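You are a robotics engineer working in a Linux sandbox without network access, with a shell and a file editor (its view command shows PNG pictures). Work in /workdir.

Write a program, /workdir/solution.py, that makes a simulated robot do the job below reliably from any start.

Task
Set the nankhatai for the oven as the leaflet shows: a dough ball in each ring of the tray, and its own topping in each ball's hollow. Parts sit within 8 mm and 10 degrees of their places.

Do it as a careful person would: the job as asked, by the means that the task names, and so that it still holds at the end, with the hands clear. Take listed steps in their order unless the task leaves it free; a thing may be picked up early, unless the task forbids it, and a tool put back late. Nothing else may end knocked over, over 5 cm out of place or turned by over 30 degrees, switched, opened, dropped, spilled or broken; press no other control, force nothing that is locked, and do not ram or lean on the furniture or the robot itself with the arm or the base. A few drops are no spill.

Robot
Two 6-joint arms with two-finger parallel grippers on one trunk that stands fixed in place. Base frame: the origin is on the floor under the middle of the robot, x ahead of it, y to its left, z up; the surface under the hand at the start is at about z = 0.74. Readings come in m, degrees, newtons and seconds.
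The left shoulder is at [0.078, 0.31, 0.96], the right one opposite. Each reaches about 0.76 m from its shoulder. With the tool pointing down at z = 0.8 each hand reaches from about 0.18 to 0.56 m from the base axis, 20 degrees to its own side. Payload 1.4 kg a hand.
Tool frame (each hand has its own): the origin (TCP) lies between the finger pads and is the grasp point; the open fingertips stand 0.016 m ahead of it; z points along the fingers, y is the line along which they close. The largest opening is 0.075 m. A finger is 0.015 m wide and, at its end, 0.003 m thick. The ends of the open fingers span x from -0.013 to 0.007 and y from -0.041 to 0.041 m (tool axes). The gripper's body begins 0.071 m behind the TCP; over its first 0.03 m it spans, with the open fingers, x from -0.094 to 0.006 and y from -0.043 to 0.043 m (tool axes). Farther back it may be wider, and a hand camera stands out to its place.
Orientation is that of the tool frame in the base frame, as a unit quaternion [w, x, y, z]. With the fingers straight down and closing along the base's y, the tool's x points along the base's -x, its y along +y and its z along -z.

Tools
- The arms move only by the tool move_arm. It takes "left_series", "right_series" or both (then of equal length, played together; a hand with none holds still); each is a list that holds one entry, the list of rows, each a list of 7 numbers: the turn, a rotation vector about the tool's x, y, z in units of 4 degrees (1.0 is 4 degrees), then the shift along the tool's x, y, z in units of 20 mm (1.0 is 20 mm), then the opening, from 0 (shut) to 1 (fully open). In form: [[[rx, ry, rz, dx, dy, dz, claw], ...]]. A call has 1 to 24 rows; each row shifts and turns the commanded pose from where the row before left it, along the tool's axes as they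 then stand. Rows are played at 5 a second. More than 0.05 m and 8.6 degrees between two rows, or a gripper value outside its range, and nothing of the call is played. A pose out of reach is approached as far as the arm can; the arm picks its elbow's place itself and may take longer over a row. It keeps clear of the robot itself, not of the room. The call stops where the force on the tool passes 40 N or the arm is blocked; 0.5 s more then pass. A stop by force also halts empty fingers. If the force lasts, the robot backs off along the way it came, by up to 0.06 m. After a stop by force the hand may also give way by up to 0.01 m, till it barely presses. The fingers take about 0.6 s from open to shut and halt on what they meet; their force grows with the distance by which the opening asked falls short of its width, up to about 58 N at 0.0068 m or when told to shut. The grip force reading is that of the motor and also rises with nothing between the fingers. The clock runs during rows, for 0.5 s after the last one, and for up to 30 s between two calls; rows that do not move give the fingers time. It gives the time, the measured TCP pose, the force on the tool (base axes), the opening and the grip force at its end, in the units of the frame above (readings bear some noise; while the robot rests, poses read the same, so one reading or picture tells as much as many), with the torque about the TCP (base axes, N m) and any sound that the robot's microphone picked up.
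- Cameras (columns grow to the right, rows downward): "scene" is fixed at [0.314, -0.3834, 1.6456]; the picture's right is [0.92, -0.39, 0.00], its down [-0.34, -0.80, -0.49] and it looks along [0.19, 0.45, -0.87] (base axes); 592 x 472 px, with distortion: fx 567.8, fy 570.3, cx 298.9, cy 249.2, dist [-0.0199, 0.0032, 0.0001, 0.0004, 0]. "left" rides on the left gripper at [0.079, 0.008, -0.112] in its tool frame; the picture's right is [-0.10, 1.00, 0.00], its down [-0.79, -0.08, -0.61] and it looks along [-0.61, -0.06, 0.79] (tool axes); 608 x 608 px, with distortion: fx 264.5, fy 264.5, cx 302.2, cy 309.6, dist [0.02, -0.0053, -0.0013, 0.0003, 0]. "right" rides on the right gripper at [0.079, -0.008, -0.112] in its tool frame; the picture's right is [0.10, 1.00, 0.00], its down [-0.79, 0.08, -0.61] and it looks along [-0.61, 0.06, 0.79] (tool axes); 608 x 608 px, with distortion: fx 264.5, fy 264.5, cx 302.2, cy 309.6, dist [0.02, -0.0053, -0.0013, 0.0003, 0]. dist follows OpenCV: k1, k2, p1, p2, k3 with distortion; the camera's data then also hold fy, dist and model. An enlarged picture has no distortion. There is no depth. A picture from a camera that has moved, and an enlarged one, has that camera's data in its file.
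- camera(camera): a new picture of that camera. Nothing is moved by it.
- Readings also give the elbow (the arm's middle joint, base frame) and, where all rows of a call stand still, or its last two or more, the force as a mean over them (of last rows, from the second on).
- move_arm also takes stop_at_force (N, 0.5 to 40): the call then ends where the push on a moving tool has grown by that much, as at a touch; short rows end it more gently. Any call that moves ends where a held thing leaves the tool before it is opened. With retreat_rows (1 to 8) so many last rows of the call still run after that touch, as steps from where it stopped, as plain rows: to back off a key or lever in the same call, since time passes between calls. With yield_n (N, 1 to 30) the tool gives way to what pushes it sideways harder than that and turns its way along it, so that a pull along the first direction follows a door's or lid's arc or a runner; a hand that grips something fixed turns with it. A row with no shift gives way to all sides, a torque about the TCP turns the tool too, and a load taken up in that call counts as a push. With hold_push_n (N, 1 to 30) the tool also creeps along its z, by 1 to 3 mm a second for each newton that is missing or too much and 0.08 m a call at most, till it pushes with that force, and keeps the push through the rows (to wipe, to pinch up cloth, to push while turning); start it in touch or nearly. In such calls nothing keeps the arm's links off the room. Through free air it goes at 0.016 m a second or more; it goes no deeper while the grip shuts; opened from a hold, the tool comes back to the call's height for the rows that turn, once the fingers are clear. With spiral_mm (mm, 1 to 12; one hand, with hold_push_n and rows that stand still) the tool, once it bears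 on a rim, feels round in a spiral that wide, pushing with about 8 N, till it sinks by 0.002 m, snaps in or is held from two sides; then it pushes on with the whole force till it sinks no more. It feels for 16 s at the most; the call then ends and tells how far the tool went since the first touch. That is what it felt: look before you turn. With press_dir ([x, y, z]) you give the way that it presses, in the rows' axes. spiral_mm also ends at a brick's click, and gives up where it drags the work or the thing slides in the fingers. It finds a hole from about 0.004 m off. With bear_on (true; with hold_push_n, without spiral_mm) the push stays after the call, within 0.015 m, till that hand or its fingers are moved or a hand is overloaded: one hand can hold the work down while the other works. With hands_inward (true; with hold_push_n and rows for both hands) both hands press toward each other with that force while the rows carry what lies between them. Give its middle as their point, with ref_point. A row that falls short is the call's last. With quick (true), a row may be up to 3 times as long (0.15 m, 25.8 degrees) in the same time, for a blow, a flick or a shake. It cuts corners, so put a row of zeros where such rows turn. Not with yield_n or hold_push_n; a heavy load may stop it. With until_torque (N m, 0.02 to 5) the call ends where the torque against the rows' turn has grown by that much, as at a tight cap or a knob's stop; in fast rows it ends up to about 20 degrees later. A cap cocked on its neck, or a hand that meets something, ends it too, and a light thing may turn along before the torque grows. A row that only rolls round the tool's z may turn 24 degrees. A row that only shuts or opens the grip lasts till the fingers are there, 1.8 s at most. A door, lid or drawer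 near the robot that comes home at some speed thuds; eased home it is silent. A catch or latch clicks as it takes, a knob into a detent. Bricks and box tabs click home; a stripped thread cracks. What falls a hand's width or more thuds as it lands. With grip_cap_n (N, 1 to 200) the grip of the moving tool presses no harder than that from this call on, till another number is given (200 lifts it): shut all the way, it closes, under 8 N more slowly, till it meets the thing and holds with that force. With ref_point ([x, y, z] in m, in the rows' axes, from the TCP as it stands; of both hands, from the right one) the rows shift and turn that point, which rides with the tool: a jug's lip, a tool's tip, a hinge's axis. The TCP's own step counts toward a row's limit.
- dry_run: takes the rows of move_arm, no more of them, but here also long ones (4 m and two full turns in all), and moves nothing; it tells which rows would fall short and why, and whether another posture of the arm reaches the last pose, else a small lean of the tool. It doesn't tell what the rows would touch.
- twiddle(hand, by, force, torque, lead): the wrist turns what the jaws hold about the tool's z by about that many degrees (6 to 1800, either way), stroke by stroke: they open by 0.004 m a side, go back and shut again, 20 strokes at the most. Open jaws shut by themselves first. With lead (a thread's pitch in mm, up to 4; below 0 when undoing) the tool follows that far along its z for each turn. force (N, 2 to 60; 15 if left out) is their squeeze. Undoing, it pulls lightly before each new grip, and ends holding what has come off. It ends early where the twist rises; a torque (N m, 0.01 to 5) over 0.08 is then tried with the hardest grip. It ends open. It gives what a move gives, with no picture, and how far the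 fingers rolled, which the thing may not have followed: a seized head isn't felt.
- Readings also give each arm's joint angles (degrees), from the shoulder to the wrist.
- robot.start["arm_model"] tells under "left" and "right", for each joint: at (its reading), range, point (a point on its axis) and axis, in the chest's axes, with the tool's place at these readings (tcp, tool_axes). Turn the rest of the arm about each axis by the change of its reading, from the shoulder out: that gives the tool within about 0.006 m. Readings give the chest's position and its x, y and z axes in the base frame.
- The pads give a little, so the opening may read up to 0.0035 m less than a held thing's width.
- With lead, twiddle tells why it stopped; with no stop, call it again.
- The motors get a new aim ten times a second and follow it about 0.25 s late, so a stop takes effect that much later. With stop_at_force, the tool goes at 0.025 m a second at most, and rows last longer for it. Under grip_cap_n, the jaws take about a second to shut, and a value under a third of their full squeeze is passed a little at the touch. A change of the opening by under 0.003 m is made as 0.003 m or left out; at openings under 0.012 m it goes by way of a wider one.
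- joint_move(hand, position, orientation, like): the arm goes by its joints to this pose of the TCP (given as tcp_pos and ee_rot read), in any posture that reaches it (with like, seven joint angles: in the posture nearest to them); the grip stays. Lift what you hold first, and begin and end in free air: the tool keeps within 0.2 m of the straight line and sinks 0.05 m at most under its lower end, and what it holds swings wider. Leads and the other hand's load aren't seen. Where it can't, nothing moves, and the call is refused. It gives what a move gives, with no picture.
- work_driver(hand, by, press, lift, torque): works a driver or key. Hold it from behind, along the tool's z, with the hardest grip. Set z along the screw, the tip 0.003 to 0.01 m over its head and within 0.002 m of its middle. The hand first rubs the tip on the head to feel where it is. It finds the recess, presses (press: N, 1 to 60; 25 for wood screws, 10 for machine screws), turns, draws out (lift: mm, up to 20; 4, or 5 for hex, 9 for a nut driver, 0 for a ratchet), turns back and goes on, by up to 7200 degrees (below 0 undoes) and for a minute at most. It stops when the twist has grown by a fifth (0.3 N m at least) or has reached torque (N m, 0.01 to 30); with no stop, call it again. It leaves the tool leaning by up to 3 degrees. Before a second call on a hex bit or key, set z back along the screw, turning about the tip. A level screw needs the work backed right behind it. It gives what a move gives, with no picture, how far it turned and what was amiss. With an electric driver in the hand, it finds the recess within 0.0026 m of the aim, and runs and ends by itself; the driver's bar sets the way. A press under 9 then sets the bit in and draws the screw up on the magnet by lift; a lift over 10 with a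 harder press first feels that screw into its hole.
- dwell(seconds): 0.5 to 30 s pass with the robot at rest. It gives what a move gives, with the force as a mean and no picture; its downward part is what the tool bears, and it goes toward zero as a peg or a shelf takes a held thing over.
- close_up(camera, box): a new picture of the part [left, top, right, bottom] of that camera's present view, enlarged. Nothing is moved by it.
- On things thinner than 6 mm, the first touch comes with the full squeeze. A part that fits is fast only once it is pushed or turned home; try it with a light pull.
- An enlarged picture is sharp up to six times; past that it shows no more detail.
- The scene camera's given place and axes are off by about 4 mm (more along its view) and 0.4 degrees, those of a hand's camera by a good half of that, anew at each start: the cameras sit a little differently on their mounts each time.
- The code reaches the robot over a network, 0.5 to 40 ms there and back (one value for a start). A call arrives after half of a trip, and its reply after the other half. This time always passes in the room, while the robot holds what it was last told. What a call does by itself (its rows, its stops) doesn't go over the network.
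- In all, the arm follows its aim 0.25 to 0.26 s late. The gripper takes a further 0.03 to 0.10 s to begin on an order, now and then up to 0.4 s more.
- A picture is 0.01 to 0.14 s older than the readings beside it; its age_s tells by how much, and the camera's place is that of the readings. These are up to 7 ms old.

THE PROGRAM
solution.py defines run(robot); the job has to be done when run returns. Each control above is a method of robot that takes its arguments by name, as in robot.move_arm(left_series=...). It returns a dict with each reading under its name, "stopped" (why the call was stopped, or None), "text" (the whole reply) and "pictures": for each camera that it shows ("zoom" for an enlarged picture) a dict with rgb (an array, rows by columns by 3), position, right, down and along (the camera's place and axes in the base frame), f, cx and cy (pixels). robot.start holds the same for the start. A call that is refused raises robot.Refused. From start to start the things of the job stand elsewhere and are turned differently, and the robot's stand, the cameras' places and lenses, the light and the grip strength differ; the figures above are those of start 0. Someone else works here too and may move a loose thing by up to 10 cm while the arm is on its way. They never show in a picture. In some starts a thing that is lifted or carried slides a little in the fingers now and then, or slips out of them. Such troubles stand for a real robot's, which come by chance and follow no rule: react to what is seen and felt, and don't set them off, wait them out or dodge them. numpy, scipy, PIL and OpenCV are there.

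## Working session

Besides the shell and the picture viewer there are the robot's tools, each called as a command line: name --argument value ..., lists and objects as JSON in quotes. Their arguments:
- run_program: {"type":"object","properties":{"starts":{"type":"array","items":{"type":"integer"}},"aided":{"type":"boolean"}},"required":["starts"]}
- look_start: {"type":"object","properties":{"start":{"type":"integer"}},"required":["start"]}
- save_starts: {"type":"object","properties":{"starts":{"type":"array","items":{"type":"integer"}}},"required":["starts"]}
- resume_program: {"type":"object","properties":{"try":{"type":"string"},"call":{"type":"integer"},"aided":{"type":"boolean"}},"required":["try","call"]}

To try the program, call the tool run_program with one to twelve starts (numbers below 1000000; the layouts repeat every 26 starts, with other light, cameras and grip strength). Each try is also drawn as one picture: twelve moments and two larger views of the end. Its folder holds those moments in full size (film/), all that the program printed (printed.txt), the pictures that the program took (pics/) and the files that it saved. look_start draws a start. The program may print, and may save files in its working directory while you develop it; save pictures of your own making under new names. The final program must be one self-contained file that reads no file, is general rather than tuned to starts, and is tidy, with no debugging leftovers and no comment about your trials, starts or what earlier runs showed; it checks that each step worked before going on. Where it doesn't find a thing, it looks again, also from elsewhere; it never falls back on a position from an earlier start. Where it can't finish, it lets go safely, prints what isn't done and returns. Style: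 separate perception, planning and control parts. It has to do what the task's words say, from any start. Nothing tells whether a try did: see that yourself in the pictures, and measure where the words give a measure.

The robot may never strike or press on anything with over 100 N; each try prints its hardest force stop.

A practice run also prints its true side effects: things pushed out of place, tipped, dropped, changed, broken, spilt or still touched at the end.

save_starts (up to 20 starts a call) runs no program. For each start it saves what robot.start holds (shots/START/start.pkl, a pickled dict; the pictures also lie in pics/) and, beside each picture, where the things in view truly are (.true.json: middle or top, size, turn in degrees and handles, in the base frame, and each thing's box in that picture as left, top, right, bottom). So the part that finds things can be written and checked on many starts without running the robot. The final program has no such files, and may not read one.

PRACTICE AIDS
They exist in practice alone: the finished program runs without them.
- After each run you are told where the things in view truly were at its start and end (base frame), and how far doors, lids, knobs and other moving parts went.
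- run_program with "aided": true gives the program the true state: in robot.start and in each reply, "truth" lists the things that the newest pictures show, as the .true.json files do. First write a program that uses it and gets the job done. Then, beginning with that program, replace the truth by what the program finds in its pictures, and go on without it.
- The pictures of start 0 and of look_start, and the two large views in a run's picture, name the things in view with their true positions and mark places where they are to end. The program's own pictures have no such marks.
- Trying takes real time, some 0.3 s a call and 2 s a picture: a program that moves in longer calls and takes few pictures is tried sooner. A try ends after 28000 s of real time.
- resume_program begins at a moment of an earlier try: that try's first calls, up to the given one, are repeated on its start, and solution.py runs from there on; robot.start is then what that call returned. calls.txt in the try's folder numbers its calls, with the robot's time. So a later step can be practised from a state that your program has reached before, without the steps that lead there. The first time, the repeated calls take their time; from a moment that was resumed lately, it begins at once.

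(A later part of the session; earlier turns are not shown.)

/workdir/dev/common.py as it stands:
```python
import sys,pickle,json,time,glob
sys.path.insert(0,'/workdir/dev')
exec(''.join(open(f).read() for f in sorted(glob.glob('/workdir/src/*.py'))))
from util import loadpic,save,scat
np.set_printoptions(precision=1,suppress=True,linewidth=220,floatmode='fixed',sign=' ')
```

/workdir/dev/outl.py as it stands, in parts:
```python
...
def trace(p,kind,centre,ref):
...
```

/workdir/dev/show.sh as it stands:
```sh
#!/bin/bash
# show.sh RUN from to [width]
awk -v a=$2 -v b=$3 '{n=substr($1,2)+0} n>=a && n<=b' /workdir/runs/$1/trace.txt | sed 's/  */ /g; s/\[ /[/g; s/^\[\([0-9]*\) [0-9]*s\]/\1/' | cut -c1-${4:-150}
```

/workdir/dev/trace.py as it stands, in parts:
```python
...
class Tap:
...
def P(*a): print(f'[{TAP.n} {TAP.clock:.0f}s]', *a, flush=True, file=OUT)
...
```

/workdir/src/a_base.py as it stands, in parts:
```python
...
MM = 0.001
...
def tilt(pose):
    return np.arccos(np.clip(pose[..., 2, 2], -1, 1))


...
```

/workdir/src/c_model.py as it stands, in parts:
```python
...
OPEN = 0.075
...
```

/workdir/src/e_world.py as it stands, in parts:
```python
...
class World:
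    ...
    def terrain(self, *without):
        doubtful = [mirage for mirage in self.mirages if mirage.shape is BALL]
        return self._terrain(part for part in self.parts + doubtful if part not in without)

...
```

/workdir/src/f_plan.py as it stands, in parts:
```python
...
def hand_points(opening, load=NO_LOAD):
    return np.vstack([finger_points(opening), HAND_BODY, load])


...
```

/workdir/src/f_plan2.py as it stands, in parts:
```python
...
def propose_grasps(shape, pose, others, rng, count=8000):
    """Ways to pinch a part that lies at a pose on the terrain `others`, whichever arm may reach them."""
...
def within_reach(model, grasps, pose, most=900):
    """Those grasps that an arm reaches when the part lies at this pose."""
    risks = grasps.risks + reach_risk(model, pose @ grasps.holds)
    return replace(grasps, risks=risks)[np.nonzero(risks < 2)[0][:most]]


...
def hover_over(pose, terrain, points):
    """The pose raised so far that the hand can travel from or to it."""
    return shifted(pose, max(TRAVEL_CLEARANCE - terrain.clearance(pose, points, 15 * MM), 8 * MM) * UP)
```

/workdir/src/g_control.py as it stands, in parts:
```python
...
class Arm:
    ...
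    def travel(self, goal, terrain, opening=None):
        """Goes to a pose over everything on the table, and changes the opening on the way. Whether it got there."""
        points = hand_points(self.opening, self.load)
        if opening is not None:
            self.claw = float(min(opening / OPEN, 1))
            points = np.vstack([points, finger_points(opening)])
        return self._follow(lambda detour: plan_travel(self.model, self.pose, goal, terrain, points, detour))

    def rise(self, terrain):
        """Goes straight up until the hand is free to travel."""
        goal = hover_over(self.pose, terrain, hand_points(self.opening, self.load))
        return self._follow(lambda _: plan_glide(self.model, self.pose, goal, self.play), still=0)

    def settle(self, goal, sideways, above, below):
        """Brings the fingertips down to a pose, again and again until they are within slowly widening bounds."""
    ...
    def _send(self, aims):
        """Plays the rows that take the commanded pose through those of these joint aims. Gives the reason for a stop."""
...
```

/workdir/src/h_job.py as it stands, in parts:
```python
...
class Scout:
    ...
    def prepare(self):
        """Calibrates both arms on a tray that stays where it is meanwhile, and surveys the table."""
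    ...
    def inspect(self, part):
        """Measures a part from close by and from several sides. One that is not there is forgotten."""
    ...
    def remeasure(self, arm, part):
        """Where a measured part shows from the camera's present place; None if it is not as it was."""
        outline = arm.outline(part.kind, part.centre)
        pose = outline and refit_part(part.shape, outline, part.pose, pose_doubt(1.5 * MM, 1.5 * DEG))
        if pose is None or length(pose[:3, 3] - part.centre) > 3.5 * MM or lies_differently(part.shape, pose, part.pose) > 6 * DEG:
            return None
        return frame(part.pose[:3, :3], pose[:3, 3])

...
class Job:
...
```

```bash
cd /workdir; dev/show.sh 023_start6 570 615 170; echo ...; dev/show.sh 023_start6 715 890 170
```

```text
574 inspect almond [299.3 -118.8 744.5] t0 yaw165 12 | err [-0.5 -0.3 0.5] true t0 dyaw 1 
574 PLAN almond left w23.4 gap9.0 y-105 p40 r1 r0.41 -> ring 2 [607.4 43.1 762.5] t1 yaw-90 y0 p41 r-0 drop 2.7 risk 0.62 0.6s
578 remeasure almond [1.3 -0.1 0.4] ok | err [0.7 -0.4 0.8] true t0 dyaw 1
580 settle True calls 2 miss [-0.1 -0.8 -0.9] rot [-0.0 -0.2 0.0] elbow 99 F [-1.8, 1.3, 2.3]
581 opening 21.9 -> 22.6 calls 1 1.0s grip 3.2
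582 hold [-0.1 -0.2 0.6] [-0.2 4.4 3.2] ok w22.6/3.2N t4 | err [1.1 -0.2 0.5] true t5 dyaw 4
586 hold [-0.3 -0.4 -0.7] [2.0 2.1 5.2] BAD,ok w22.2/2.1N t45 | err [-0.1 0.1 -0.7] true t45 dyaw 2
590 hold [0.0 0.0 -0.0] [-0.5 0.1 0.1] ok w22.2/2.2N t6 | err [0.2 -0.6 0.2] true t9 dyaw 7
595 settle True calls 5 miss [0.2 0.6 -0.1] rot [0.5 -0.3 0.4] elbow 59 F [-4.5, 2.9, 1.5]
596 opening 30.4 -> 30.4 calls 1 1.1s grip 0.1
603 inspect almond [608.6 41.2 762.5] t0 yaw-99 15 | err [-0.1 0.3 0.5] true t0 dyaw 1 PLACE off [1.1 -1.9 -0.0] turn 9.3 ring None
603 PLAN almond left w23.4 gap9.0 y-9 p47 r0 r1.00 -> ring 2 [607.4 43.1 762.5] t0 yaw-90 y-0 p47 r0 drop 0.8 risk 1.12 1.9s
603 TWIST 9 ('left', 'y-14 p38 r0', 'y-5 p38 r0', 'risk 0.29')
605 remeasure cardamom [-0.2 0.2 -0.5] ok | err [0.5 0.4 -0.0] true t0 dyaw 0
606 settle True calls 1 miss [0.5 -0.6 0.6] rot [-0.1 -0.1 -0.0] elbow 60 F [-4.8, 2.1, 0.9]
607 slip stop
607 opening 38.5 -> 38.2 calls 1 1.0s grip 0.0
608 hold LOST [0.0 0.0 0.0] [0.0 0.0 0.0] BAD,BAD w38.2/0.0N t0 | err [-0.4 0.7 -0.0] true t0 dyaw 0
609 settle True calls 1 miss [-0.6 0.4 -0.5] rot [-0.1 0.2 0.1] elbow 56 F [-4.3, 3.6, 0.8]
610 opening 48.4 -> 48.4 calls 1 0.9s grip 0.0
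...
715 hold [0.0 0.0 0.0] [0.0 0.0 0.0] w17.2/2.2N t1 | err [0.2 0.2 -0.6] true t0 dyaw 0
716 settle True calls 1 miss [-0.3 -0.6 -0.1] rot [-0.2 0.1 -0.4] elbow 102 F [-3.8, 1.6, 1.2]
717 opening 24.8 -> 25.4 calls 1 1.0s grip 0.1
723 inspect cherry [540.0 126.6 765.0] t0 yaw0 49 | err [-0.6 -0.2 1.0] true t0 dyaw 0 PLACE off [-1.1 -1.0 -0.0] turn 0.0 ring 4
729 inspect pistachio [505.9 -243.8 748.7] t96 yaw156 29 | err [-58.1 -36.6 -4.3] true t0 dyaw -117 
729 PLAN pistachio right w20.2 gap4.5 y-114 p-36 r3 r0.79 -> ring 7 [471.4 128.3 763.0] t8 yaw-90 y0 p52 r-3 drop 5.4 risk 1.56 1.8s
732 remeasure pistachio CHANGED ok | err [-58.1 -36.6 -4.3] true t0 dyaw -117
733 TRANSFER FAILED
740 inspect pistachio [504.3 -239.4 745.7] t98 yaw156 2,24 | err [-59.7 -32.2 -7.3] true t0 dyaw -117 
740 PLAN pistachio right w10.0 gap4.5 y-20 p46 r14 r2.00 -> ring None [300.0 -90.0 749.2] t60 yaw36 y-78 p-36 r-26 drop 3.7 risk 4.42 2.3s
742 remeasure pistachio [-0.0 -0.3 -0.7] ok | err [-59.8 -32.4 -8.0] true t0 dyaw -117
744 settle True calls 2 miss [0.3 0.8 0.0] rot [0.6 -0.2 0.4] elbow 129 F [-1.3, -0.7, 1.5]
745 slip stop
745 opening 8.5 -> 8.6 calls 1 0.9s grip 0.1
746 opening 19.0 -> 18.3 calls 1 0.8s grip 0.1
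747 TRANSFER FAILED
750 observe: gone [] new ['almo(623,-292,753)0.53']
752 inspect pistachio [503.9 -231.3 745.9] t88 yaw154 10 | err [-59.1 -32.1 -7.1] true t0 dyaw -119 
752 PLAN NONE pistachio
757 inspect pistachio [503.8 -231.5 745.8] t126 yaw155 32 | err [-59.1 -32.2 -7.2] true t0 dyaw -118 
757 PLAN NONE pistachio
762 inspect pistachio [504.3 -231.5 745.8] t126 yaw155 21 | err [-58.6 -32.2 -7.2] true t0 dyaw -118 
762 PLAN NONE pistachio
767 inspect pistachio [503.7 -231.7 745.6] t124 yaw155 22 | err [-59.3 -32.5 -7.4] true t0 dyaw -118 
772 inspect pistachio [563.9 -198.8 753.0] t0 yaw-87 15 | err [1.0 0.4 0.0] true t0 dyaw 0 
772 PLAN pistachio right w11.4 gap9.0 y91 p35 r-1 r0.32 -> ring 7 [471.4 128.3 763.0] t0 yaw-90 y88 p35 r-1 drop 1.2 risk 0.57 0.9s
775 remeasure pistachio [-1.0 0.7 -0.4] ok | err [-0.1 1.0 -0.4] true t0 dyaw 0
777 settle True calls 2 miss [-0.5 -0.1 0.2] rot [0.2 0.1 -0.1] elbow 53 F [-7.4, 0.3, 0.0]
778 opening 10.0 -> 10.1 calls 1 0.9s grip 5.7
779 hold [-0.1 0.2 0.1] [0.9 0.0 1.5] ok w10.1/5.7N t1 | err [0.7 1.2 -0.3] true t1 dyaw -0
783 hold [-0.0 0.1 0.0] [-0.1 -0.1 0.1] ok w10.1/5.8N t28 | err [-1.1 0.5 -2.1] true t28 dyaw 0
786 hold [-0.0 -0.0 -0.1] [-0.1 -0.0 0.0] ok w10.1/5.5N t2 | err [0.0 1.2 -0.2] true t0 dyaw 0
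788 settle True calls 2 miss [0.3 0.0 0.7] rot [-0.6 -0.3 -0.1] elbow 49 F [-1.9, -1.8, 1.5]
789 opening 18.5 -> 17.9 calls 1 0.7s grip 0.0
798 inspect pistachio [471.0 125.3 763.0] t0 yaw-90 6,16 | err [-0.5 -1.4 1.0] true t0 dyaw 0 PLACE off [-0.4 -3.0 -0.0] turn 0.5 ring 7
804 inspect pistachio [444.9 -148.1 753.0] t0 yaw-102 15 | err [-27.0 -274.8 -9.0] true t0 dyaw -11 
804 PLAN pistachio left w11.4 gap9.0 y-102 p45 r0 r0.31 -> ring 6 [472.6 212.0 763.0] t0 yaw-90 y-90 p45 r0 drop 1.3 risk 0.45 0.7s
808 remeasure pistachio [0.7 -0.5 0.2] ok | err [-26.2 -275.3 -8.8] true t0 dyaw -11
812 settle True calls 4 miss [0.5 -0.4 0.1] rot [-0.3 -0.1 -0.0] elbow 48 F [-4.7, 4.1, 1.2]
813 opening 10.0 -> 9.7 calls 1 1.7s grip 2.5
814 hold [-0.2 -0.1 -0.2] [-0.8 -0.9 -1.1] ok w9.7/2.5N t1 | err [-25.2 -275.7 -9.0] true t0 dyaw -12
818 hold [0.0 0.0 0.0] [0.0 0.0 0.0] BAD,BAD w9.7/2.3N t53 | err [-2.4 17.5 71.4] true t0 dyaw -27
821 hold [-0.3 -6.3 -1.8] [-2.9 0.1 0.2] BAD,ok w9.7/2.7N t1 | err [-0.7 79.7 12.5] true t0 dyaw 1
824 settle True calls 3 miss [-0.6 0.5 -0.6] rot [0.2 -0.0 -0.1] elbow 91 F [-4.5, -1.2, 1.1]
825 opening 18.5 -> 18.7 calls 1 0.7s grip 0.1
831 inspect pistachio [470.8 217.6 763.0] t0 yaw-94 14 | err [-0.7 90.9 1.0] true t0 dyaw -3 PLACE off [-1.8 5.6 -0.0] turn 3.7 ring 6
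831 REVIEW
833 observe: gone [] new ['almo(745,223,744)0.53']
834 remeasure cardamom [-0.7 0.1 0.0] ok | err [-0.4 0.0 0.5] true t0 dyaw 0
835 remeasure almond [-2.1 -0.8 -0.7] ok | err [-0.3 0.7 -0.2] true t0 dyaw -1
838 remeasure cardamom CHANGED ok | err [5.6 0.0 0.5] true t0 dyaw 0
839 remeasure almond [-0.2 0.9 -0.4] ok | err [-0.2 1.3 0.0] true t0 dyaw -0
844 inspect cardamom [603.5 126.8 752.5] t0 yaw149 77 | err [1.0 -0.1 0.5] true t0 dyaw 0 PLACE off [-5.1 -1.1 0.0] turn 0.0 ring None
847 remeasure cardamom [-0.0 0.7 -0.4] ok | err [0.7 0.2 0.1] true t0 dyaw 0
848 remeasure almond [0.0 0.0 -0.2] ok | err [1.1 0.9 0.2] true t0 dyaw -0
851 remeasure rose [0.1 -0.7 -0.0] ok | err [1.1 -0.6 0.5] true t0 dyaw 0
852 remeasure cherry [1.7 -0.7 -0.1] ok | err [0.8 0.2 0.9] true t0 dyaw 0
855 remeasure rose [0.6 1.7 -0.3] ok | err [1.1 0.5 0.2] true t0 dyaw 0
856 remeasure cherry [1.0 0.5 -0.3] ok | err [0.5 0.3 0.7] true t0 dyaw 0
859 remeasure rose [0.0 1.7 -0.2] ok | err [0.5 -0.3 0.3] true t0 dyaw 0
860 remeasure cherry [0.9 0.4 -0.1] ok | err [0.4 0.4 0.9] true t0 dyaw 0
863 remeasure cocoa [-0.1 0.1 -0.3] ok | err [0.0 -0.5 0.2] true t0 dyaw 0
864 remeasure pistachio [0.4 -1.6 -0.5] ok | err [-0.3 89.3 0.5] true t0 dyaw -3
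867 remeasure cocoa [3.4 -0.2 0.6] ok | err [0.2 -0.6 1.1] true t0 dyaw 0
868 remeasure pistachio [1.2 1.6 0.2] ok | err [0.7 0.2 1.2] true t0 dyaw 0
868 PLAN cardamom left w41.4 gap9.0 y-31 p30 r-0 r0.14 -> ring None [360.0 90.0 748.5] t0 yaw-165 y15 p30 r-0 drop 0.8 risk 3.45 2.3s
870 remeasure cardamom [-0.9 -0.4 0.2] ok | err [0.1 -0.5 0.7] true t0 dyaw 0
874 settle True calls 4 miss [-0.8 0.5 0.7] rot [-0.4 -0.1 -0.1] elbow 61 F [-4.4, 1.8, 1.4]
875 slip stop
875 opening 38.5 -> 38.2 calls 1 1.6s grip 0.7
876 hold LOST [0.0 0.0 0.0] [0.0 0.0 0.0] BAD,BAD w38.2/0.7N t0 | err [0.2 0.6 -0.3] true t0 dyaw 0
880 hold [1.9 -1.1 -3.2] [-1.8 -2.8 -0.2] BAD,ok w38.2/1.1N t25 | err [2.3 -1.4 -3.5] true t28 dyaw 0
883 hold LOST [0.0 0.0 0.0] [0.0 0.0 0.0] BAD,BAD w38.2/1.4N t0 | err [4.4 -0.1 -1.7] true t4 dyaw 0
885 hold LOST [0.0 0.0 0.0] [0.0 0.0 0.0] BAD,BAD w38.2/1.3N t1 | err [3.3 -0.4 -1.8] true t4 dyaw 0
886 opening 48.4 -> 48.4 calls 1 1.1s grip 0.2
887 TRANSFER FAILED
889 no outline cardamom [603.5 126.8 752.5]
890 observe: gone ['almo(607,127,762)0.99', 'card(604,127,753)0.91'] new []
890 inspect cardamom [603.5 126.8 752.5] GONE | err [-4.0 83.9 0.5] true t0 dyaw 0
```

```bash
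cd /workdir/dev; cat t_hold.py | head -50; python t_hold.py 023_start6:310,314,608,876,883,729,740,752,818,821,838,844 2>&1 | tail -20
```

```text
exec(open('common.py').read());exec(open('runlog.py').read())
ims=[]
def draw(L,e,size=256):
    pic=log_pic(L,e);im=pic.rgb.astype(np.uint8).copy();o=trace_outline(pic,e['kind'],e['guess'])
    im=np.clip(im*1.3,0,255).astype(np.uint8)
    if o:
        for p in pic.project(apply(o.plane,np.column_stack([o.points,0*o.points[:,0]]))): cv2.circle(im,(int(p[0]),int(p[1])),2,(0,255,0),-1)
    if e.get('fits'):
        P=pic.project(apply(e['fits'][-1]['pose'],SHAPES[e['kind']].corners));cv2.polylines(im,[cv2.convexHull(P.astype(np.int32))],True,(0,255,255),1)
    F=pic.project(apply(e['tool'],finger_points(e['opening']))).reshape(4,-1,2)
    for f in F[[0,2]]: cv2.polylines(im,[f.astype(np.int32)],False,(255,0,255),1)
    im=cv2.resize(im,(size,size),interpolation=cv2.INTER_AREA);cv2.putText(im,str(e['n']),(3,14),0,0.5,(255,255,255),1);return im
for a in sys.argv[1:]:
    run,ns=a.split(':');L=load_log(run)
    for n in ns.split(','): ims.append(draw(L,[e for e in L['outl'] if e['n']==int(n)][0],320))
while len(ims)%4: ims.append(0*ims[0])
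save('a',np.vstack([np.hstack(ims[k:k+4]) for k in range(0,len(ims),4)]))
```

View /workdir/viz/a.png

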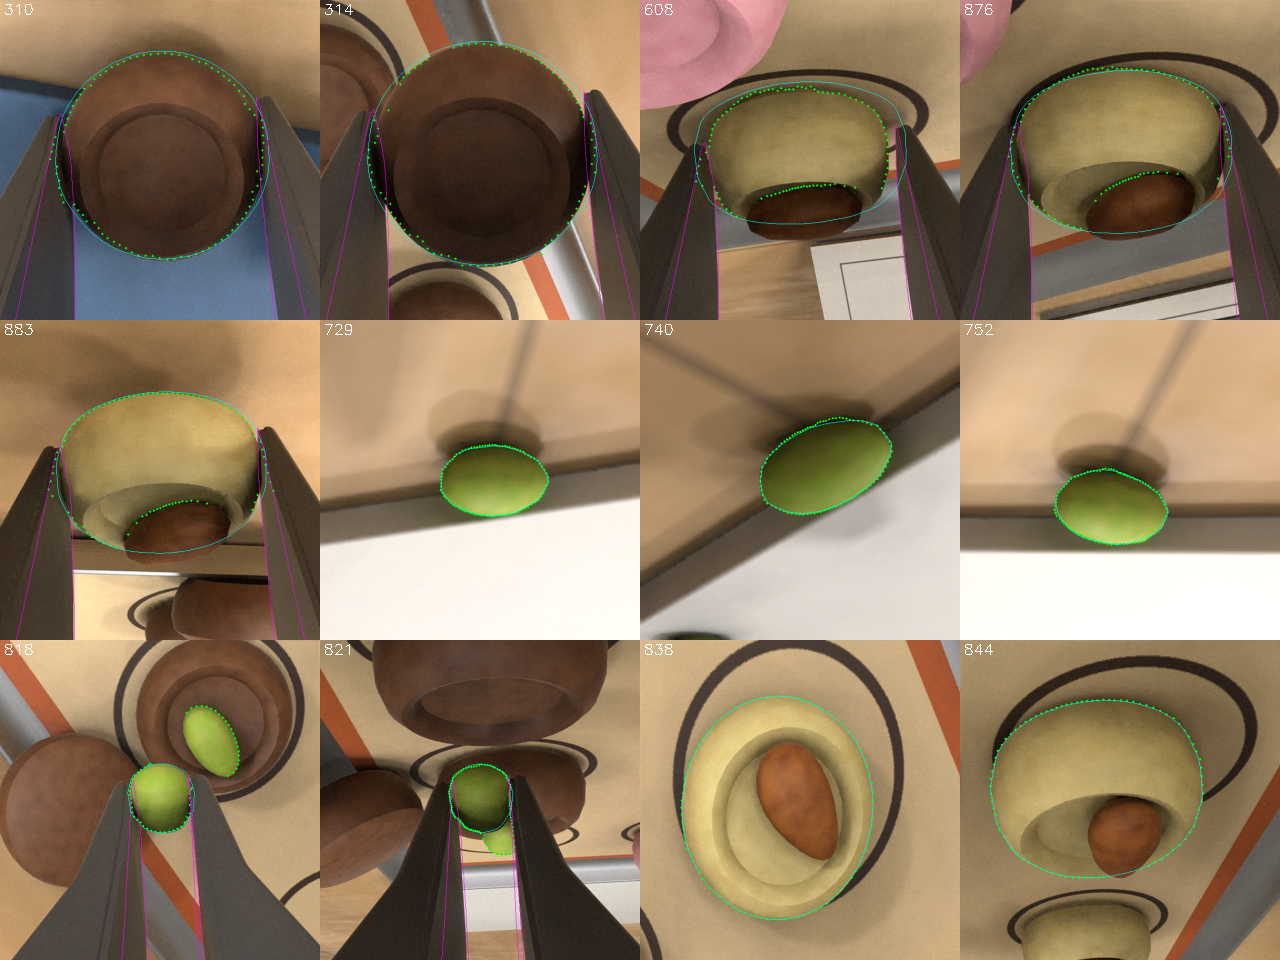

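```bash
cd /workdir; cat > dev/t_grip.py <<'E'
import re,sys,glob,collections
rows=[]
for r in sorted(sum([glob.glob('/workdir/runs/%s*/trace.txt'%a) for a in sys.argv[1:]],[])):
    L=open(r).read().split('\n');kind=None
    for i,l in enumerate(L):
        m=re.search(r'PLAN (\w+) (\w+) w([\d.]+) gap([\d.]+)',l)
        if m: kind,side,w,gap=m[1],m[2],float(m[3]),float(m[4])
        if 'TWIST' in l and 'None' not in l: kind,w,gap='twist',41.4,0
        m=re.search(r'opening ([\d.]+) -> ([\d.]+) calls (\d+) ([\d.]+)s grip (\S+)',l)
        if m and float(m[1])<w:
            rows.append(('ball' if w>40 else kind,float(m[1]),r.split('/')[3][4:],w+2*gap,float(m[2]),float(m[4]),float(m[5]),'slip' in L[i-1]))
g=collections.defaultdict(list)
for k,a,run,o,got,t,f,s in rows: g[k,a].append('%s%.1f/%.1fs/%.0f%s'%('',got,t,f,'!' if s else ''))
for k in sorted(g): print(k,len(g[k]),' '.join(sorted(g[k])))
E
python dev/t_grip.py 023 | cut -c1-1500
```

```text
('almond', 7.4) 1 8.1/0.9s/29
('almond', 12.3) 18 12.1/0.7s/47 12.2/1.1s/46! 12.2/1.2s/47! 12.2/1.6s/46! 12.4/0.7s/13 12.8/0.9s/4 13.0/0.9s/5 13.0/0.9s/6 13.0/1.0s/5 13.0/1.0s/6 13.1/0.9s/4 13.1/0.9s/5 13.2/0.9s/5 13.2/0.9s/5 13.2/0.9s/6 13.2/1.0s/4 13.3/0.9s/4 13.3/0.9s/4
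('almond', 21.9) 20 19.7/0.9s/0! 21.3/1.1s/54! 21.6/0.9s/54 21.6/1.0s/54 21.6/1.1s/47! 21.6/1.1s/49! 21.6/1.1s/54! 21.6/1.2s/46! 21.6/1.2s/49! 21.6/1.6s/50! 21.9/0.9s/0 21.9/1.0s/0 21.9/1.2s/47! 22.4/0.9s/5 22.4/1.2s/5 22.6/0.9s/4 22.6/1.0s/3 22.7/0.9s/5 22.7/0.9s/5 22.7/1.0s/6
('ball', 38.1) 1 38.2/1.1s/1!
('ball', 38.3) 11 37.2/1.1s/1 38.0/0.9s/1 38.2/1.1s/1! 38.2/1.1s/1! 38.2/1.6s/1! 38.3/1.0s/1! 38.3/1.1s/1! 38.3/1.4s/0! 38.3/1.5s/0! 38.3/1.5s/2! 38.3/1.6s/1!
('ball', 38.5) 77 38.0/0.9s/0! 38.0/0.9s/1 38.0/1.0s/1 38.0/1.0s/1 38.0/1.0s/1 38.0/1.0s/1! 38.0/1.0s/1! 38.0/1.5s/0! 38.1/0.9s/0 38.1/0.9s/1 38.1/0.9s/1 38.1/0.9s/1 38.1/0.9s/1 38.1/0.9s/1 38.1/0.9s/1 38.1/1.0s/1! 38.1/1.0s/1! 38.1/1.0s/1! 38.1/1.0s/1! 38.1/1.0s/1! 38.1/1.0s/1! 38.1/1.1s/1! 38.1/1.4s/1! 38.1/1.5s/1! 38.1/1.5s/1! 38.1/1.5s/1! 38.1/1.6s/1! 38.1/1.6s/1! 38.2/0.9s/0 38.2/0.9s/0 38.2/0.9s/0 38.2/0.9s/0! 38.2/0.9s/1 38.2/0.9s/1 38.2/0.9s/1! 38.2/0.9s/1! 38.2/0.9s/2 38.2/1.0s/0! 38.2/1.0s/0! 38.2/1.0s/1 38.2/1.0s/1! 38.2/1.0s/1! 38.2/1.0s/1! 38.2/1.0s/1! 38.2/1.0s/1! 38.2/1.0s/1! 38.2/1.0s/1! 38.2/1.0s/1! 38.2/1.1s/1! 38.2/1.1s/1! 38.2/1.1s/1! 38.2/1.4s/1! 38.2/1.5s/1! 38.2/1.5s/1! 38.2/1.5s/1! 38.2/1.5s/1! 38.2/1.5s/1! 38.2/1.5s/1! 38.2/1.5s/1! 38.2/1.5s/1! 38.2/1.6s/0! 38.2/1.6s/1! 38.2/1.6s/1! 38.2/1.6s/1! 38.2/1.6s/1! 38.2/1.6s/1! 38.2/1.6s/1! 38.2/1.6s/1! 38.2/1.6s/1! 38.2/1.8s/1! 38.2/1.9s/1! 38.3/0.9s/1 38.3/1.0s/1 38.3/1.1s/1! 38.3/1.1s/2! 38.3/1.6s/1! 38.3/1.6s/1!
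('cherry', 16.4) 8 15.8/0.9s/0 15.8/1.0s/8! 16.0/0.9s/0 16.2/0.9s/0 16.2/1.0s/0 16.2/1.0s/0 16.6/1.0s/0 16.6/1.0s/3
('cherry', 16.6) 8 15.5/1.1s/7 15.8/1.1s/7 15.8/1.1s/8 15.8/1.1s/8 16.5/1.0s/0 16.8/0.9s/0 16.9/0.9s/0 17.0/0.9s/0
('cherry', 16.8) 14 16.0/1.2s/8 16.1/1.1s/7 16.2/1.1s/8 16.2/1.1s/8 16.5/1.1s/0 16.6/1.6s/0 16.6/1.7s/0 16.8/1.1s/0 17.2/0.9s/2 17.2/0.9s/2 17.2/1.0s/1 17.2/1.0s/2 17.2/5.5s/2 17.2/5.5s/2
('cherry', 17.0) 11 17.0/0.9s/1 17.0/0.9s/1 17.0/0.9s/2 17.0/1.0s/2 17.2/0.9s/1 17.2/1.0s/2 17.3/0.9s/1 17.3/0.9s/2 17.3/0.9s/2 17.3/1.0s/1 17.3/1.0s/2
('pistachio', 8.5) 5 8.6/0.9s/0! 8.6/1.7s/0 9.0/0.9s/0 9.4/0.9s/8 9.4/1.7s/0
('pistachio', 9.8) 8 10.1/0.9s/4 10.1/1.0s/4 10.1/1.0s/6 10.2/0.9s/4 10.2/0.9s/6 10.5/0.9s/4 9.2/1.1s/0 9.2/1.7s/23
('pistachio', 10.0) 16 10.0/0.9s/5 10.0/1.7s/3 10.1/0.9s/6 10.1/1.0s/3 10.1/1.0s/5 10.3/0.9s/3 10.3/1.6s/2 10.5/0.9s/3 10.5/1.0s/4 10.6/0.9s/2 10.6/0.9s/3 10.6/1.0s/3 10.6/1.7s/4 9.0/1.7s/23 9.2/1.6s/21 9.7/1.7s/2
('pistachio', 18.5) 9 18.1/1.0s/10! 18.3/0.7s/0 18.6/1.5s/0 18.9/0.9s/0 18.9/0.9s/0 18.9/0.9s/0 18.9/1.0s/0 19.1/0.9s/4 19.1/1.0s/3
('pistachio', 18.7) 13 17.9/1.1s/8 17.9/1.1s/9 18.3/0.8s/0 18.3/1.0s/0 18.4/1.1s/9 18.8/0.9s/2 18.9/0.9s/4 18.9/1.1s/0 19.1/0.7s/4 19.1/0.9s/4 19.1/0.9s/4 19.1/0.9s/4 19.1/5.6s/0
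```

```bash
cd /workdir; cat build.sh; python - <<'E'
import pickle
for s in (6,18,2,0):
    d=pickle.load(open(f'shots/{s}/start.pkl','rb'));print(s,d['left_tcp_pos'],d['right_tcp_pos'])
E
cat > dev/exp_grip.py <<'E'

PLANS = {}
def run(robot):
    global TAP
    TAP = Tap(robot)
    job = Job(TAP); sc = job.scout; sc.prepare(); w = sc.world
    key = int(round(sum(robot.start['left_tcp_pos']) * 1e4))
    todo = KEYS[min(KEYS, key=lambda k: abs(k - key))]
    for kind, lengthwise, squeezes in todo:
        for part in sorted([p for p in w.parts if p.kind == kind], key=lambda p: -p.score):
            sc.inspect(part)
            if part not in w.parts or tilt(part.pose) > 0.2: continue
            best = None
            for arm in sc.arms.values():
                g = within_reach(arm.model, propose_grasps(part.shape, part.pose, w.terrain(part), sc.rng), part.pose)
                if lengthwise is not None: g = g[(g.widths > 0.016) == lengthwise]
                if len(g) and (best is None or g.risks.min() < best[1].risks): best = arm, g[g.risks.argmin()]
            if best is None: continue
            arm, grasp = sc.arm(best[0].side), best[1]; terrain = w.terrain()
            arm.travel(hover_over(part.pose @ grasp.holds, terrain, hand_points(grasp.openings)), terrain, grasp.openings)
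            seen = sc.remeasure(arm, part)
            if seen is None or not arm.settle(seen @ grasp.holds, MM, 0.8 * MM, 1.2 * MM): arm.rise(terrain); continue
            P('EXP', kind, grasp.widths * 1000)
            def go(asked, rows=1):
                c = TAP.clock; arm.claw = float(asked / OPEN); stop = arm._send([arm.aim] * rows)
                return '%.2f/%.1fN/%.1fs%s' % (arm.opening * 1000, arm.grip_force, TAP.clock - c, '!' if stop else '')
            for rep in range(2):
                for sq in squeezes:
                    for delta in (0.0, 0.2, 0.4, -0.2):
                        r0 = arm.opening; q = r0 + MM * round((grasp.widths - sq * MM - r0) / MM)
                        a = go(q + delta * MM); b = go(q + delta * MM, 3)
                        c = go(arm.opening + MM * round((grasp.widths + 7 * MM - arm.opening) / MM))
                        P('G %s r0 %.2f q %.2f d %.1f' % (kind, r0 * 1000, q * 1000, delta), a, b, 'open', c)
            arm.rise(terrain); break
    print('ok')
E

```

```text
#!/bin/bash
# usage: build.sh [extra files appended]
cd /workdir; cat src/*.py "$@" > solution.py; python -m py_compile solution.py && wc -l solution.py
6 [0.279, 0.4396, 0.9533] [0.3502, -0.2297, 0.9539]
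18 [0.2955, 0.4117, 1.0005] [0.3135, -0.239, 0.9541]
2 [0.3032, 0.3899, 0.9832] [0.2793, -0.2784, 0.9536]
0 [0.2758, 0.4438, 1.0167] [0.3, -0.1454, 0.9908]
```

```bash
cd /workdir; cat >> dev/exp_grip.py <<'E'
KEYS = {16719: [('cocoa', None, (2, 3, 4)), ('cherry', None, (0.6,))],
        17077: [('pistachio', False, (1, 2, 3)), ('cherry', None, (0.6,))],
        16763: [('almond', False, (1, 2)), ('almond', True, (1, 2))],
        17363: [('pistachio', True, (1, 2, 3)), ('rose', None, (3, 5))]}
E
./build.sh dev/trace.py dev/exp_grip.py
```

```text
2200 solution.py
```

run_program --starts '[6,18,2,0]' --aided true

```text
start 6: the program ran to its end; ended at 336 s after 196 calls; force stops 0; side effects: bt top3 broken; bt round7 broken; picture: runs/024_start6/film.png
truly, at the start (base frame, m): lined oven tray middle [0.54, 0.125, 0.746], turned -90.0 degrees; cardamom dough ball middle [0.54, 0.384, 0.756], turned -131.0 degrees; whole almond middle [0.518, -0.049, 0.752], turned 20.0 degrees; cardamom dough ball middle [0.609, 0.346, 0.756], turned -90.0 degrees; whole almond middle [0.575, -0.1, 0.752], turned 93.0 degrees; cardamom dough ball middle [0.461, 0.494, 0.756], turned -90.0 degrees; whole almond middle [0.595, -0.211, 0.752], turned -1.0 degrees; rose dough ball middle [0.52, 0.525, 0.756], turned -7.0 degrees; candied cherry middle [0.431, -0.051, 0.755], turned -140.0 degrees; rose dough ball middle [0.534, 0.455, 0.756], turned -127.0 degrees; candied cherry middle [0.494, -0.157, 0.755], turned 55.0 degrees; rose dough ball middle [0.609, 0.42, 0.756], turned -90.0 degrees; candied cherry middle [0.421, -0.204, 0.755], turned 30.0 degrees; cocoa dough ball middle [0.622, 0.482, 0.756], turned -7.0 degrees; pistachio kernel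 middle [0.563, -0.21, 0.753], turned -87.0 degrees; cocoa dough ball middle [0.43, 0.334, 0.756], turned -32.0 degrees
truly, at the end (base frame, m): lined oven tray middle [0.54, 0.125, 0.746], turned -90.0 degrees; cardamom dough ball middle [0.54, 0.384, 0.756], turned -131.0 degrees; whole almond middle [0.518, -0.049, 0.752], turned 20.0 degrees; cardamom dough ball middle [0.609, 0.346, 0.756], turned -90.0 degrees; whole almond middle [0.575, -0.1, 0.752], turned 93.0 degrees; cardamom dough ball middle [0.461, 0.494, 0.756], turned -90.0 degrees; whole almond middle [0.595, -0.211, 0.752], turned -1.0 degrees; rose dough ball middle [0.52, 0.525, 0.756], turned -7.0 degrees; candied cherry middle [0.431, -0.052, 0.755], turned -139.0 degrees; rose dough ball middle [0.534, 0.455, 0.756], turned -127.0 degrees; candied cherry middle [0.494, -0.157, 0.755], turned 55.0 degrees; rose dough ball middle [0.609, 0.42, 0.756], turned -90.0 degrees; candied cherry middle [0.421, -0.204, 0.755], turned 30.0 degrees; cocoa dough ball middle [0.622, 0.482, 0.756], turned -7.0 degrees; pistachio kernel middle [0.563, -0.21, 0.753], turned -87.0 degrees; cocoa dough ball middle [0.429, 0.334, 0.756], turned -33.0 degrees
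ok

start 18: the program ran to its end; ended at 353 s after 213 calls; force stops 0; side effects: none; picture: runs/024_start18/film.png
truly, at the start (base frame, m): lined oven tray middle [0.548, 0.07, 0.746], turned -87.0 degrees; cardamom dough ball middle [0.55, 0.343, 0.756], turned 74.0 degrees; whole almond middle [0.433, -0.113, 0.752], turned -45.0 degrees; cardamom dough ball middle [0.609, 0.262, 0.756], turned -179.0 degrees; whole almond middle [0.509, -0.275, 0.752], turned -146.0 degrees; cardamom dough ball middle [0.43, 0.473, 0.756], turned 162.0 degrees; whole almond middle [0.543, -0.206, 0.752], turned -159.0 degrees; rose dough ball middle [0.439, 0.298, 0.756], turned 75.0 degrees; candied cherry middle [0.502, -0.186, 0.755], turned -130.0 degrees; rose dough ball middle [0.535, 0.444, 0.756], turned -90.0 degrees; candied cherry middle [0.433, -0.282, 0.755], turned -49.0 degrees; rose dough ball middle [0.609, 0.37, 0.756], turned -90.0 degrees; candied cherry middle [0.57, -0.294, 0.755], turned -4.0 degrees; cocoa dough ball middle [0.647, 0.473, 0.756], turned -150.0 degrees; pistachio kernel middle [0.585, -0.112, 0.753], turned -170.0 degrees; cocoa dough ball middle [0.422, 0.364, 0.756], turned -154.0 degrees
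truly, at the end (base frame, m): lined oven tray middle [0.548, 0.07, 0.746], turned -87.0 degrees; cardamom dough ball middle [0.55, 0.343, 0.756], turned 74.0 degrees; whole almond middle [0.433, -0.113, 0.752], turned -45.0 degrees; cardamom dough ball middle [0.609, 0.262, 0.756], turned -179.0 degrees; whole almond middle [0.509, -0.275, 0.752], turned -146.0 degrees; cardamom dough ball middle [0.43, 0.473, 0.756], turned 162.0 degrees; whole almond middle [0.543, -0.206, 0.752], turned -159.0 degrees; rose dough ball middle [0.439, 0.298, 0.756], turned 75.0 degrees; candied cherry middle [0.502, -0.186, 0.755], turned -130.0 degrees; rose dough ball middle [0.535, 0.444, 0.756], turned -90.0 degrees; candied cherry middle [0.433, -0.282, 0.755], turned -49.0 degrees; rose dough ball middle [0.609, 0.37, 0.756], turned -90.0 degrees; candied cherry middle [0.57, -0.294, 0.755], turned -3.0 degrees; cocoa dough ball middle [0.647, 0.473, 0.756], turned -150.0 degrees; pistachio kernel middle [0.584, -0.111, 0.753], turned -170.0 degrees; cocoa dough ball middle [0.422, 0.364, 0.756], turned -154.0 degrees
ok

start 2: the program ran to its end; ended at 335 s after 204 calls; force stops 0; side effects: none; picture: runs/024_start2/film.png
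truly, at the start (base frame, m): lined oven tray middle [0.549, 0.034, 0.746], turned -84.0 degrees; cardamom dough ball middle [0.533, 0.343, 0.756], turned -92.0 degrees; whole almond middle [0.576, -0.149, 0.749], turned -132.0 degrees; cardamom dough ball middle [0.636, 0.237, 0.756], turned -33.0 degrees; whole almond middle [0.459, -0.345, 0.752], turned -107.0 degrees; cardamom dough ball middle [0.463, 0.42, 0.756], turned -92.0 degrees; whole almond middle [0.609, -0.215, 0.752], turned -18.0 degrees; rose dough ball middle [0.464, 0.254, 0.756], turned 167.0 degrees; candied cherry middle [0.399, -0.248, 0.747], turned 70.0 degrees; rose dough ball middle [0.537, 0.417, 0.756], turned -92.0 degrees; candied cherry middle [0.571, -0.203, 0.755], turned -46.0 degrees; rose dough ball middle [0.625, 0.327, 0.756], turned 38.0 degrees; candied cherry middle [0.392, -0.19, 0.749], turned -101.0 degrees; cocoa dough ball middle [0.611, 0.414, 0.756], turned -92.0 degrees; pistachio kernel middle [0.489, -0.167, 0.753], turned -23.0 degrees; cocoa dough ball middle [0.438, 0.354, 0.756], turned 89.0 degrees
truly, at the end (base frame, m): lined oven tray middle [0.549, 0.034, 0.746], turned -84.0 degrees; cardamom dough ball middle [0.533, 0.343, 0.756], turned -92.0 degrees; whole almond middle [0.576, -0.149, 0.749], turned -131.0 degrees; cardamom dough ball middle [0.636, 0.237, 0.756], turned -33.0 degrees; whole almond middle [0.461, -0.356, 0.744], turned -124.0 degrees; cardamom dough ball middle [0.463, 0.42, 0.756], turned -92.0 degrees; whole almond middle [0.608, -0.215, 0.752], turned -18.0 degrees; rose dough ball middle [0.464, 0.254, 0.756], turned 167.0 degrees; candied cherry middle [0.399, -0.248, 0.747], turned 70.0 degrees; rose dough ball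 middle [0.537, 0.417, 0.756], turned -92.0 degrees; candied cherry middle [0.571, -0.203, 0.755], turned -46.0 degrees; rose dough ball middle [0.625, 0.327, 0.756], turned 38.0 degrees; candied cherry middle [0.392, -0.19, 0.749], turned -101.0 degrees; cocoa dough ball middle [0.611, 0.414, 0.756], turned -92.0 degrees; pistachio kernel middle [0.489, -0.167, 0.753], turned -23.0 degrees; cocoa dough ball middle [0.438, 0.354, 0.756], turned 89.0 degrees
ok

start 0: the program ran to its end; ended at 342 s after 213 calls; force stops 0; side effects: bt round4 broken; bt top6 broken; picture: runs/024_start0/film.png
truly, at the start (base frame, m): lined oven tray middle [0.54, 0.125, 0.746], turned -90.0 degrees; cardamom dough ball middle [0.559, 0.423, 0.756], turned -103.0 degrees; whole almond middle [0.571, -0.084, 0.752], turned 41.0 degrees; cardamom dough ball middle [0.618, 0.346, 0.756], turned -93.0 degrees; whole almond middle [0.409, -0.155, 0.744], turned -99.0 degrees; cardamom dough ball middle [0.478, 0.502, 0.756], turned -93.0 degrees; whole almond middle [0.423, -0.051, 0.746], turned -156.0 degrees; rose dough ball middle [0.443, 0.372, 0.756], turned 101.0 degrees; candied cherry middle [0.478, -0.162, 0.755], turned -5.0 degrees; rose dough ball middle [0.552, 0.498, 0.756], turned -93.0 degrees; candied cherry middle [0.554, -0.189, 0.755], turned 127.0 degrees; rose dough ball middle [0.646, 0.417, 0.756], turned -30.0 degrees; candied cherry middle [0.474, -0.039, 0.747], turned -76.0 degrees; cocoa dough ball middle [0.636, 0.514, 0.756], turned 33.0 degrees; pistachio kernel middle [0.454, -0.239, 0.753], turned 23.0 degrees; cocoa dough ball middle [0.474, 0.428, 0.756], turned -93.0 degrees
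truly, at the end (base frame, m): lined oven tray middle [0.54, 0.125, 0.746], turned -90.0 degrees; cardamom dough ball middle [0.559, 0.423, 0.756], turned -103.0 degrees; whole almond middle [0.571, -0.084, 0.752], turned 41.0 degrees; cardamom dough ball middle [0.618, 0.346, 0.756], turned -93.0 degrees; whole almond middle [0.409, -0.155, 0.744], turned -99.0 degrees; cardamom dough ball middle [0.478, 0.502, 0.756], turned -93.0 degrees; whole almond middle [0.423, -0.051, 0.746], turned -156.0 degrees; rose dough ball middle [0.443, 0.372, 0.756], turned 101.0 degrees; candied cherry middle [0.478, -0.162, 0.755], turned -5.0 degrees; rose dough ball middle [0.552, 0.498, 0.756], turned -93.0 degrees; candied cherry middle [0.554, -0.189, 0.755], turned 127.0 degrees; rose dough ball middle [0.646, 0.417, 0.756], turned -30.0 degrees; candied cherry middle [0.474, -0.039, 0.747], turned -76.0 degrees; cocoa dough ball middle [0.636, 0.514, 0.756], turned 33.0 degrees; pistachio kernel middle [0.454, -0.238, 0.753], turned 22.0 degrees; cocoa dough ball middle [0.474, 0.428, 0.756], turned -93.0 degrees
ok
```

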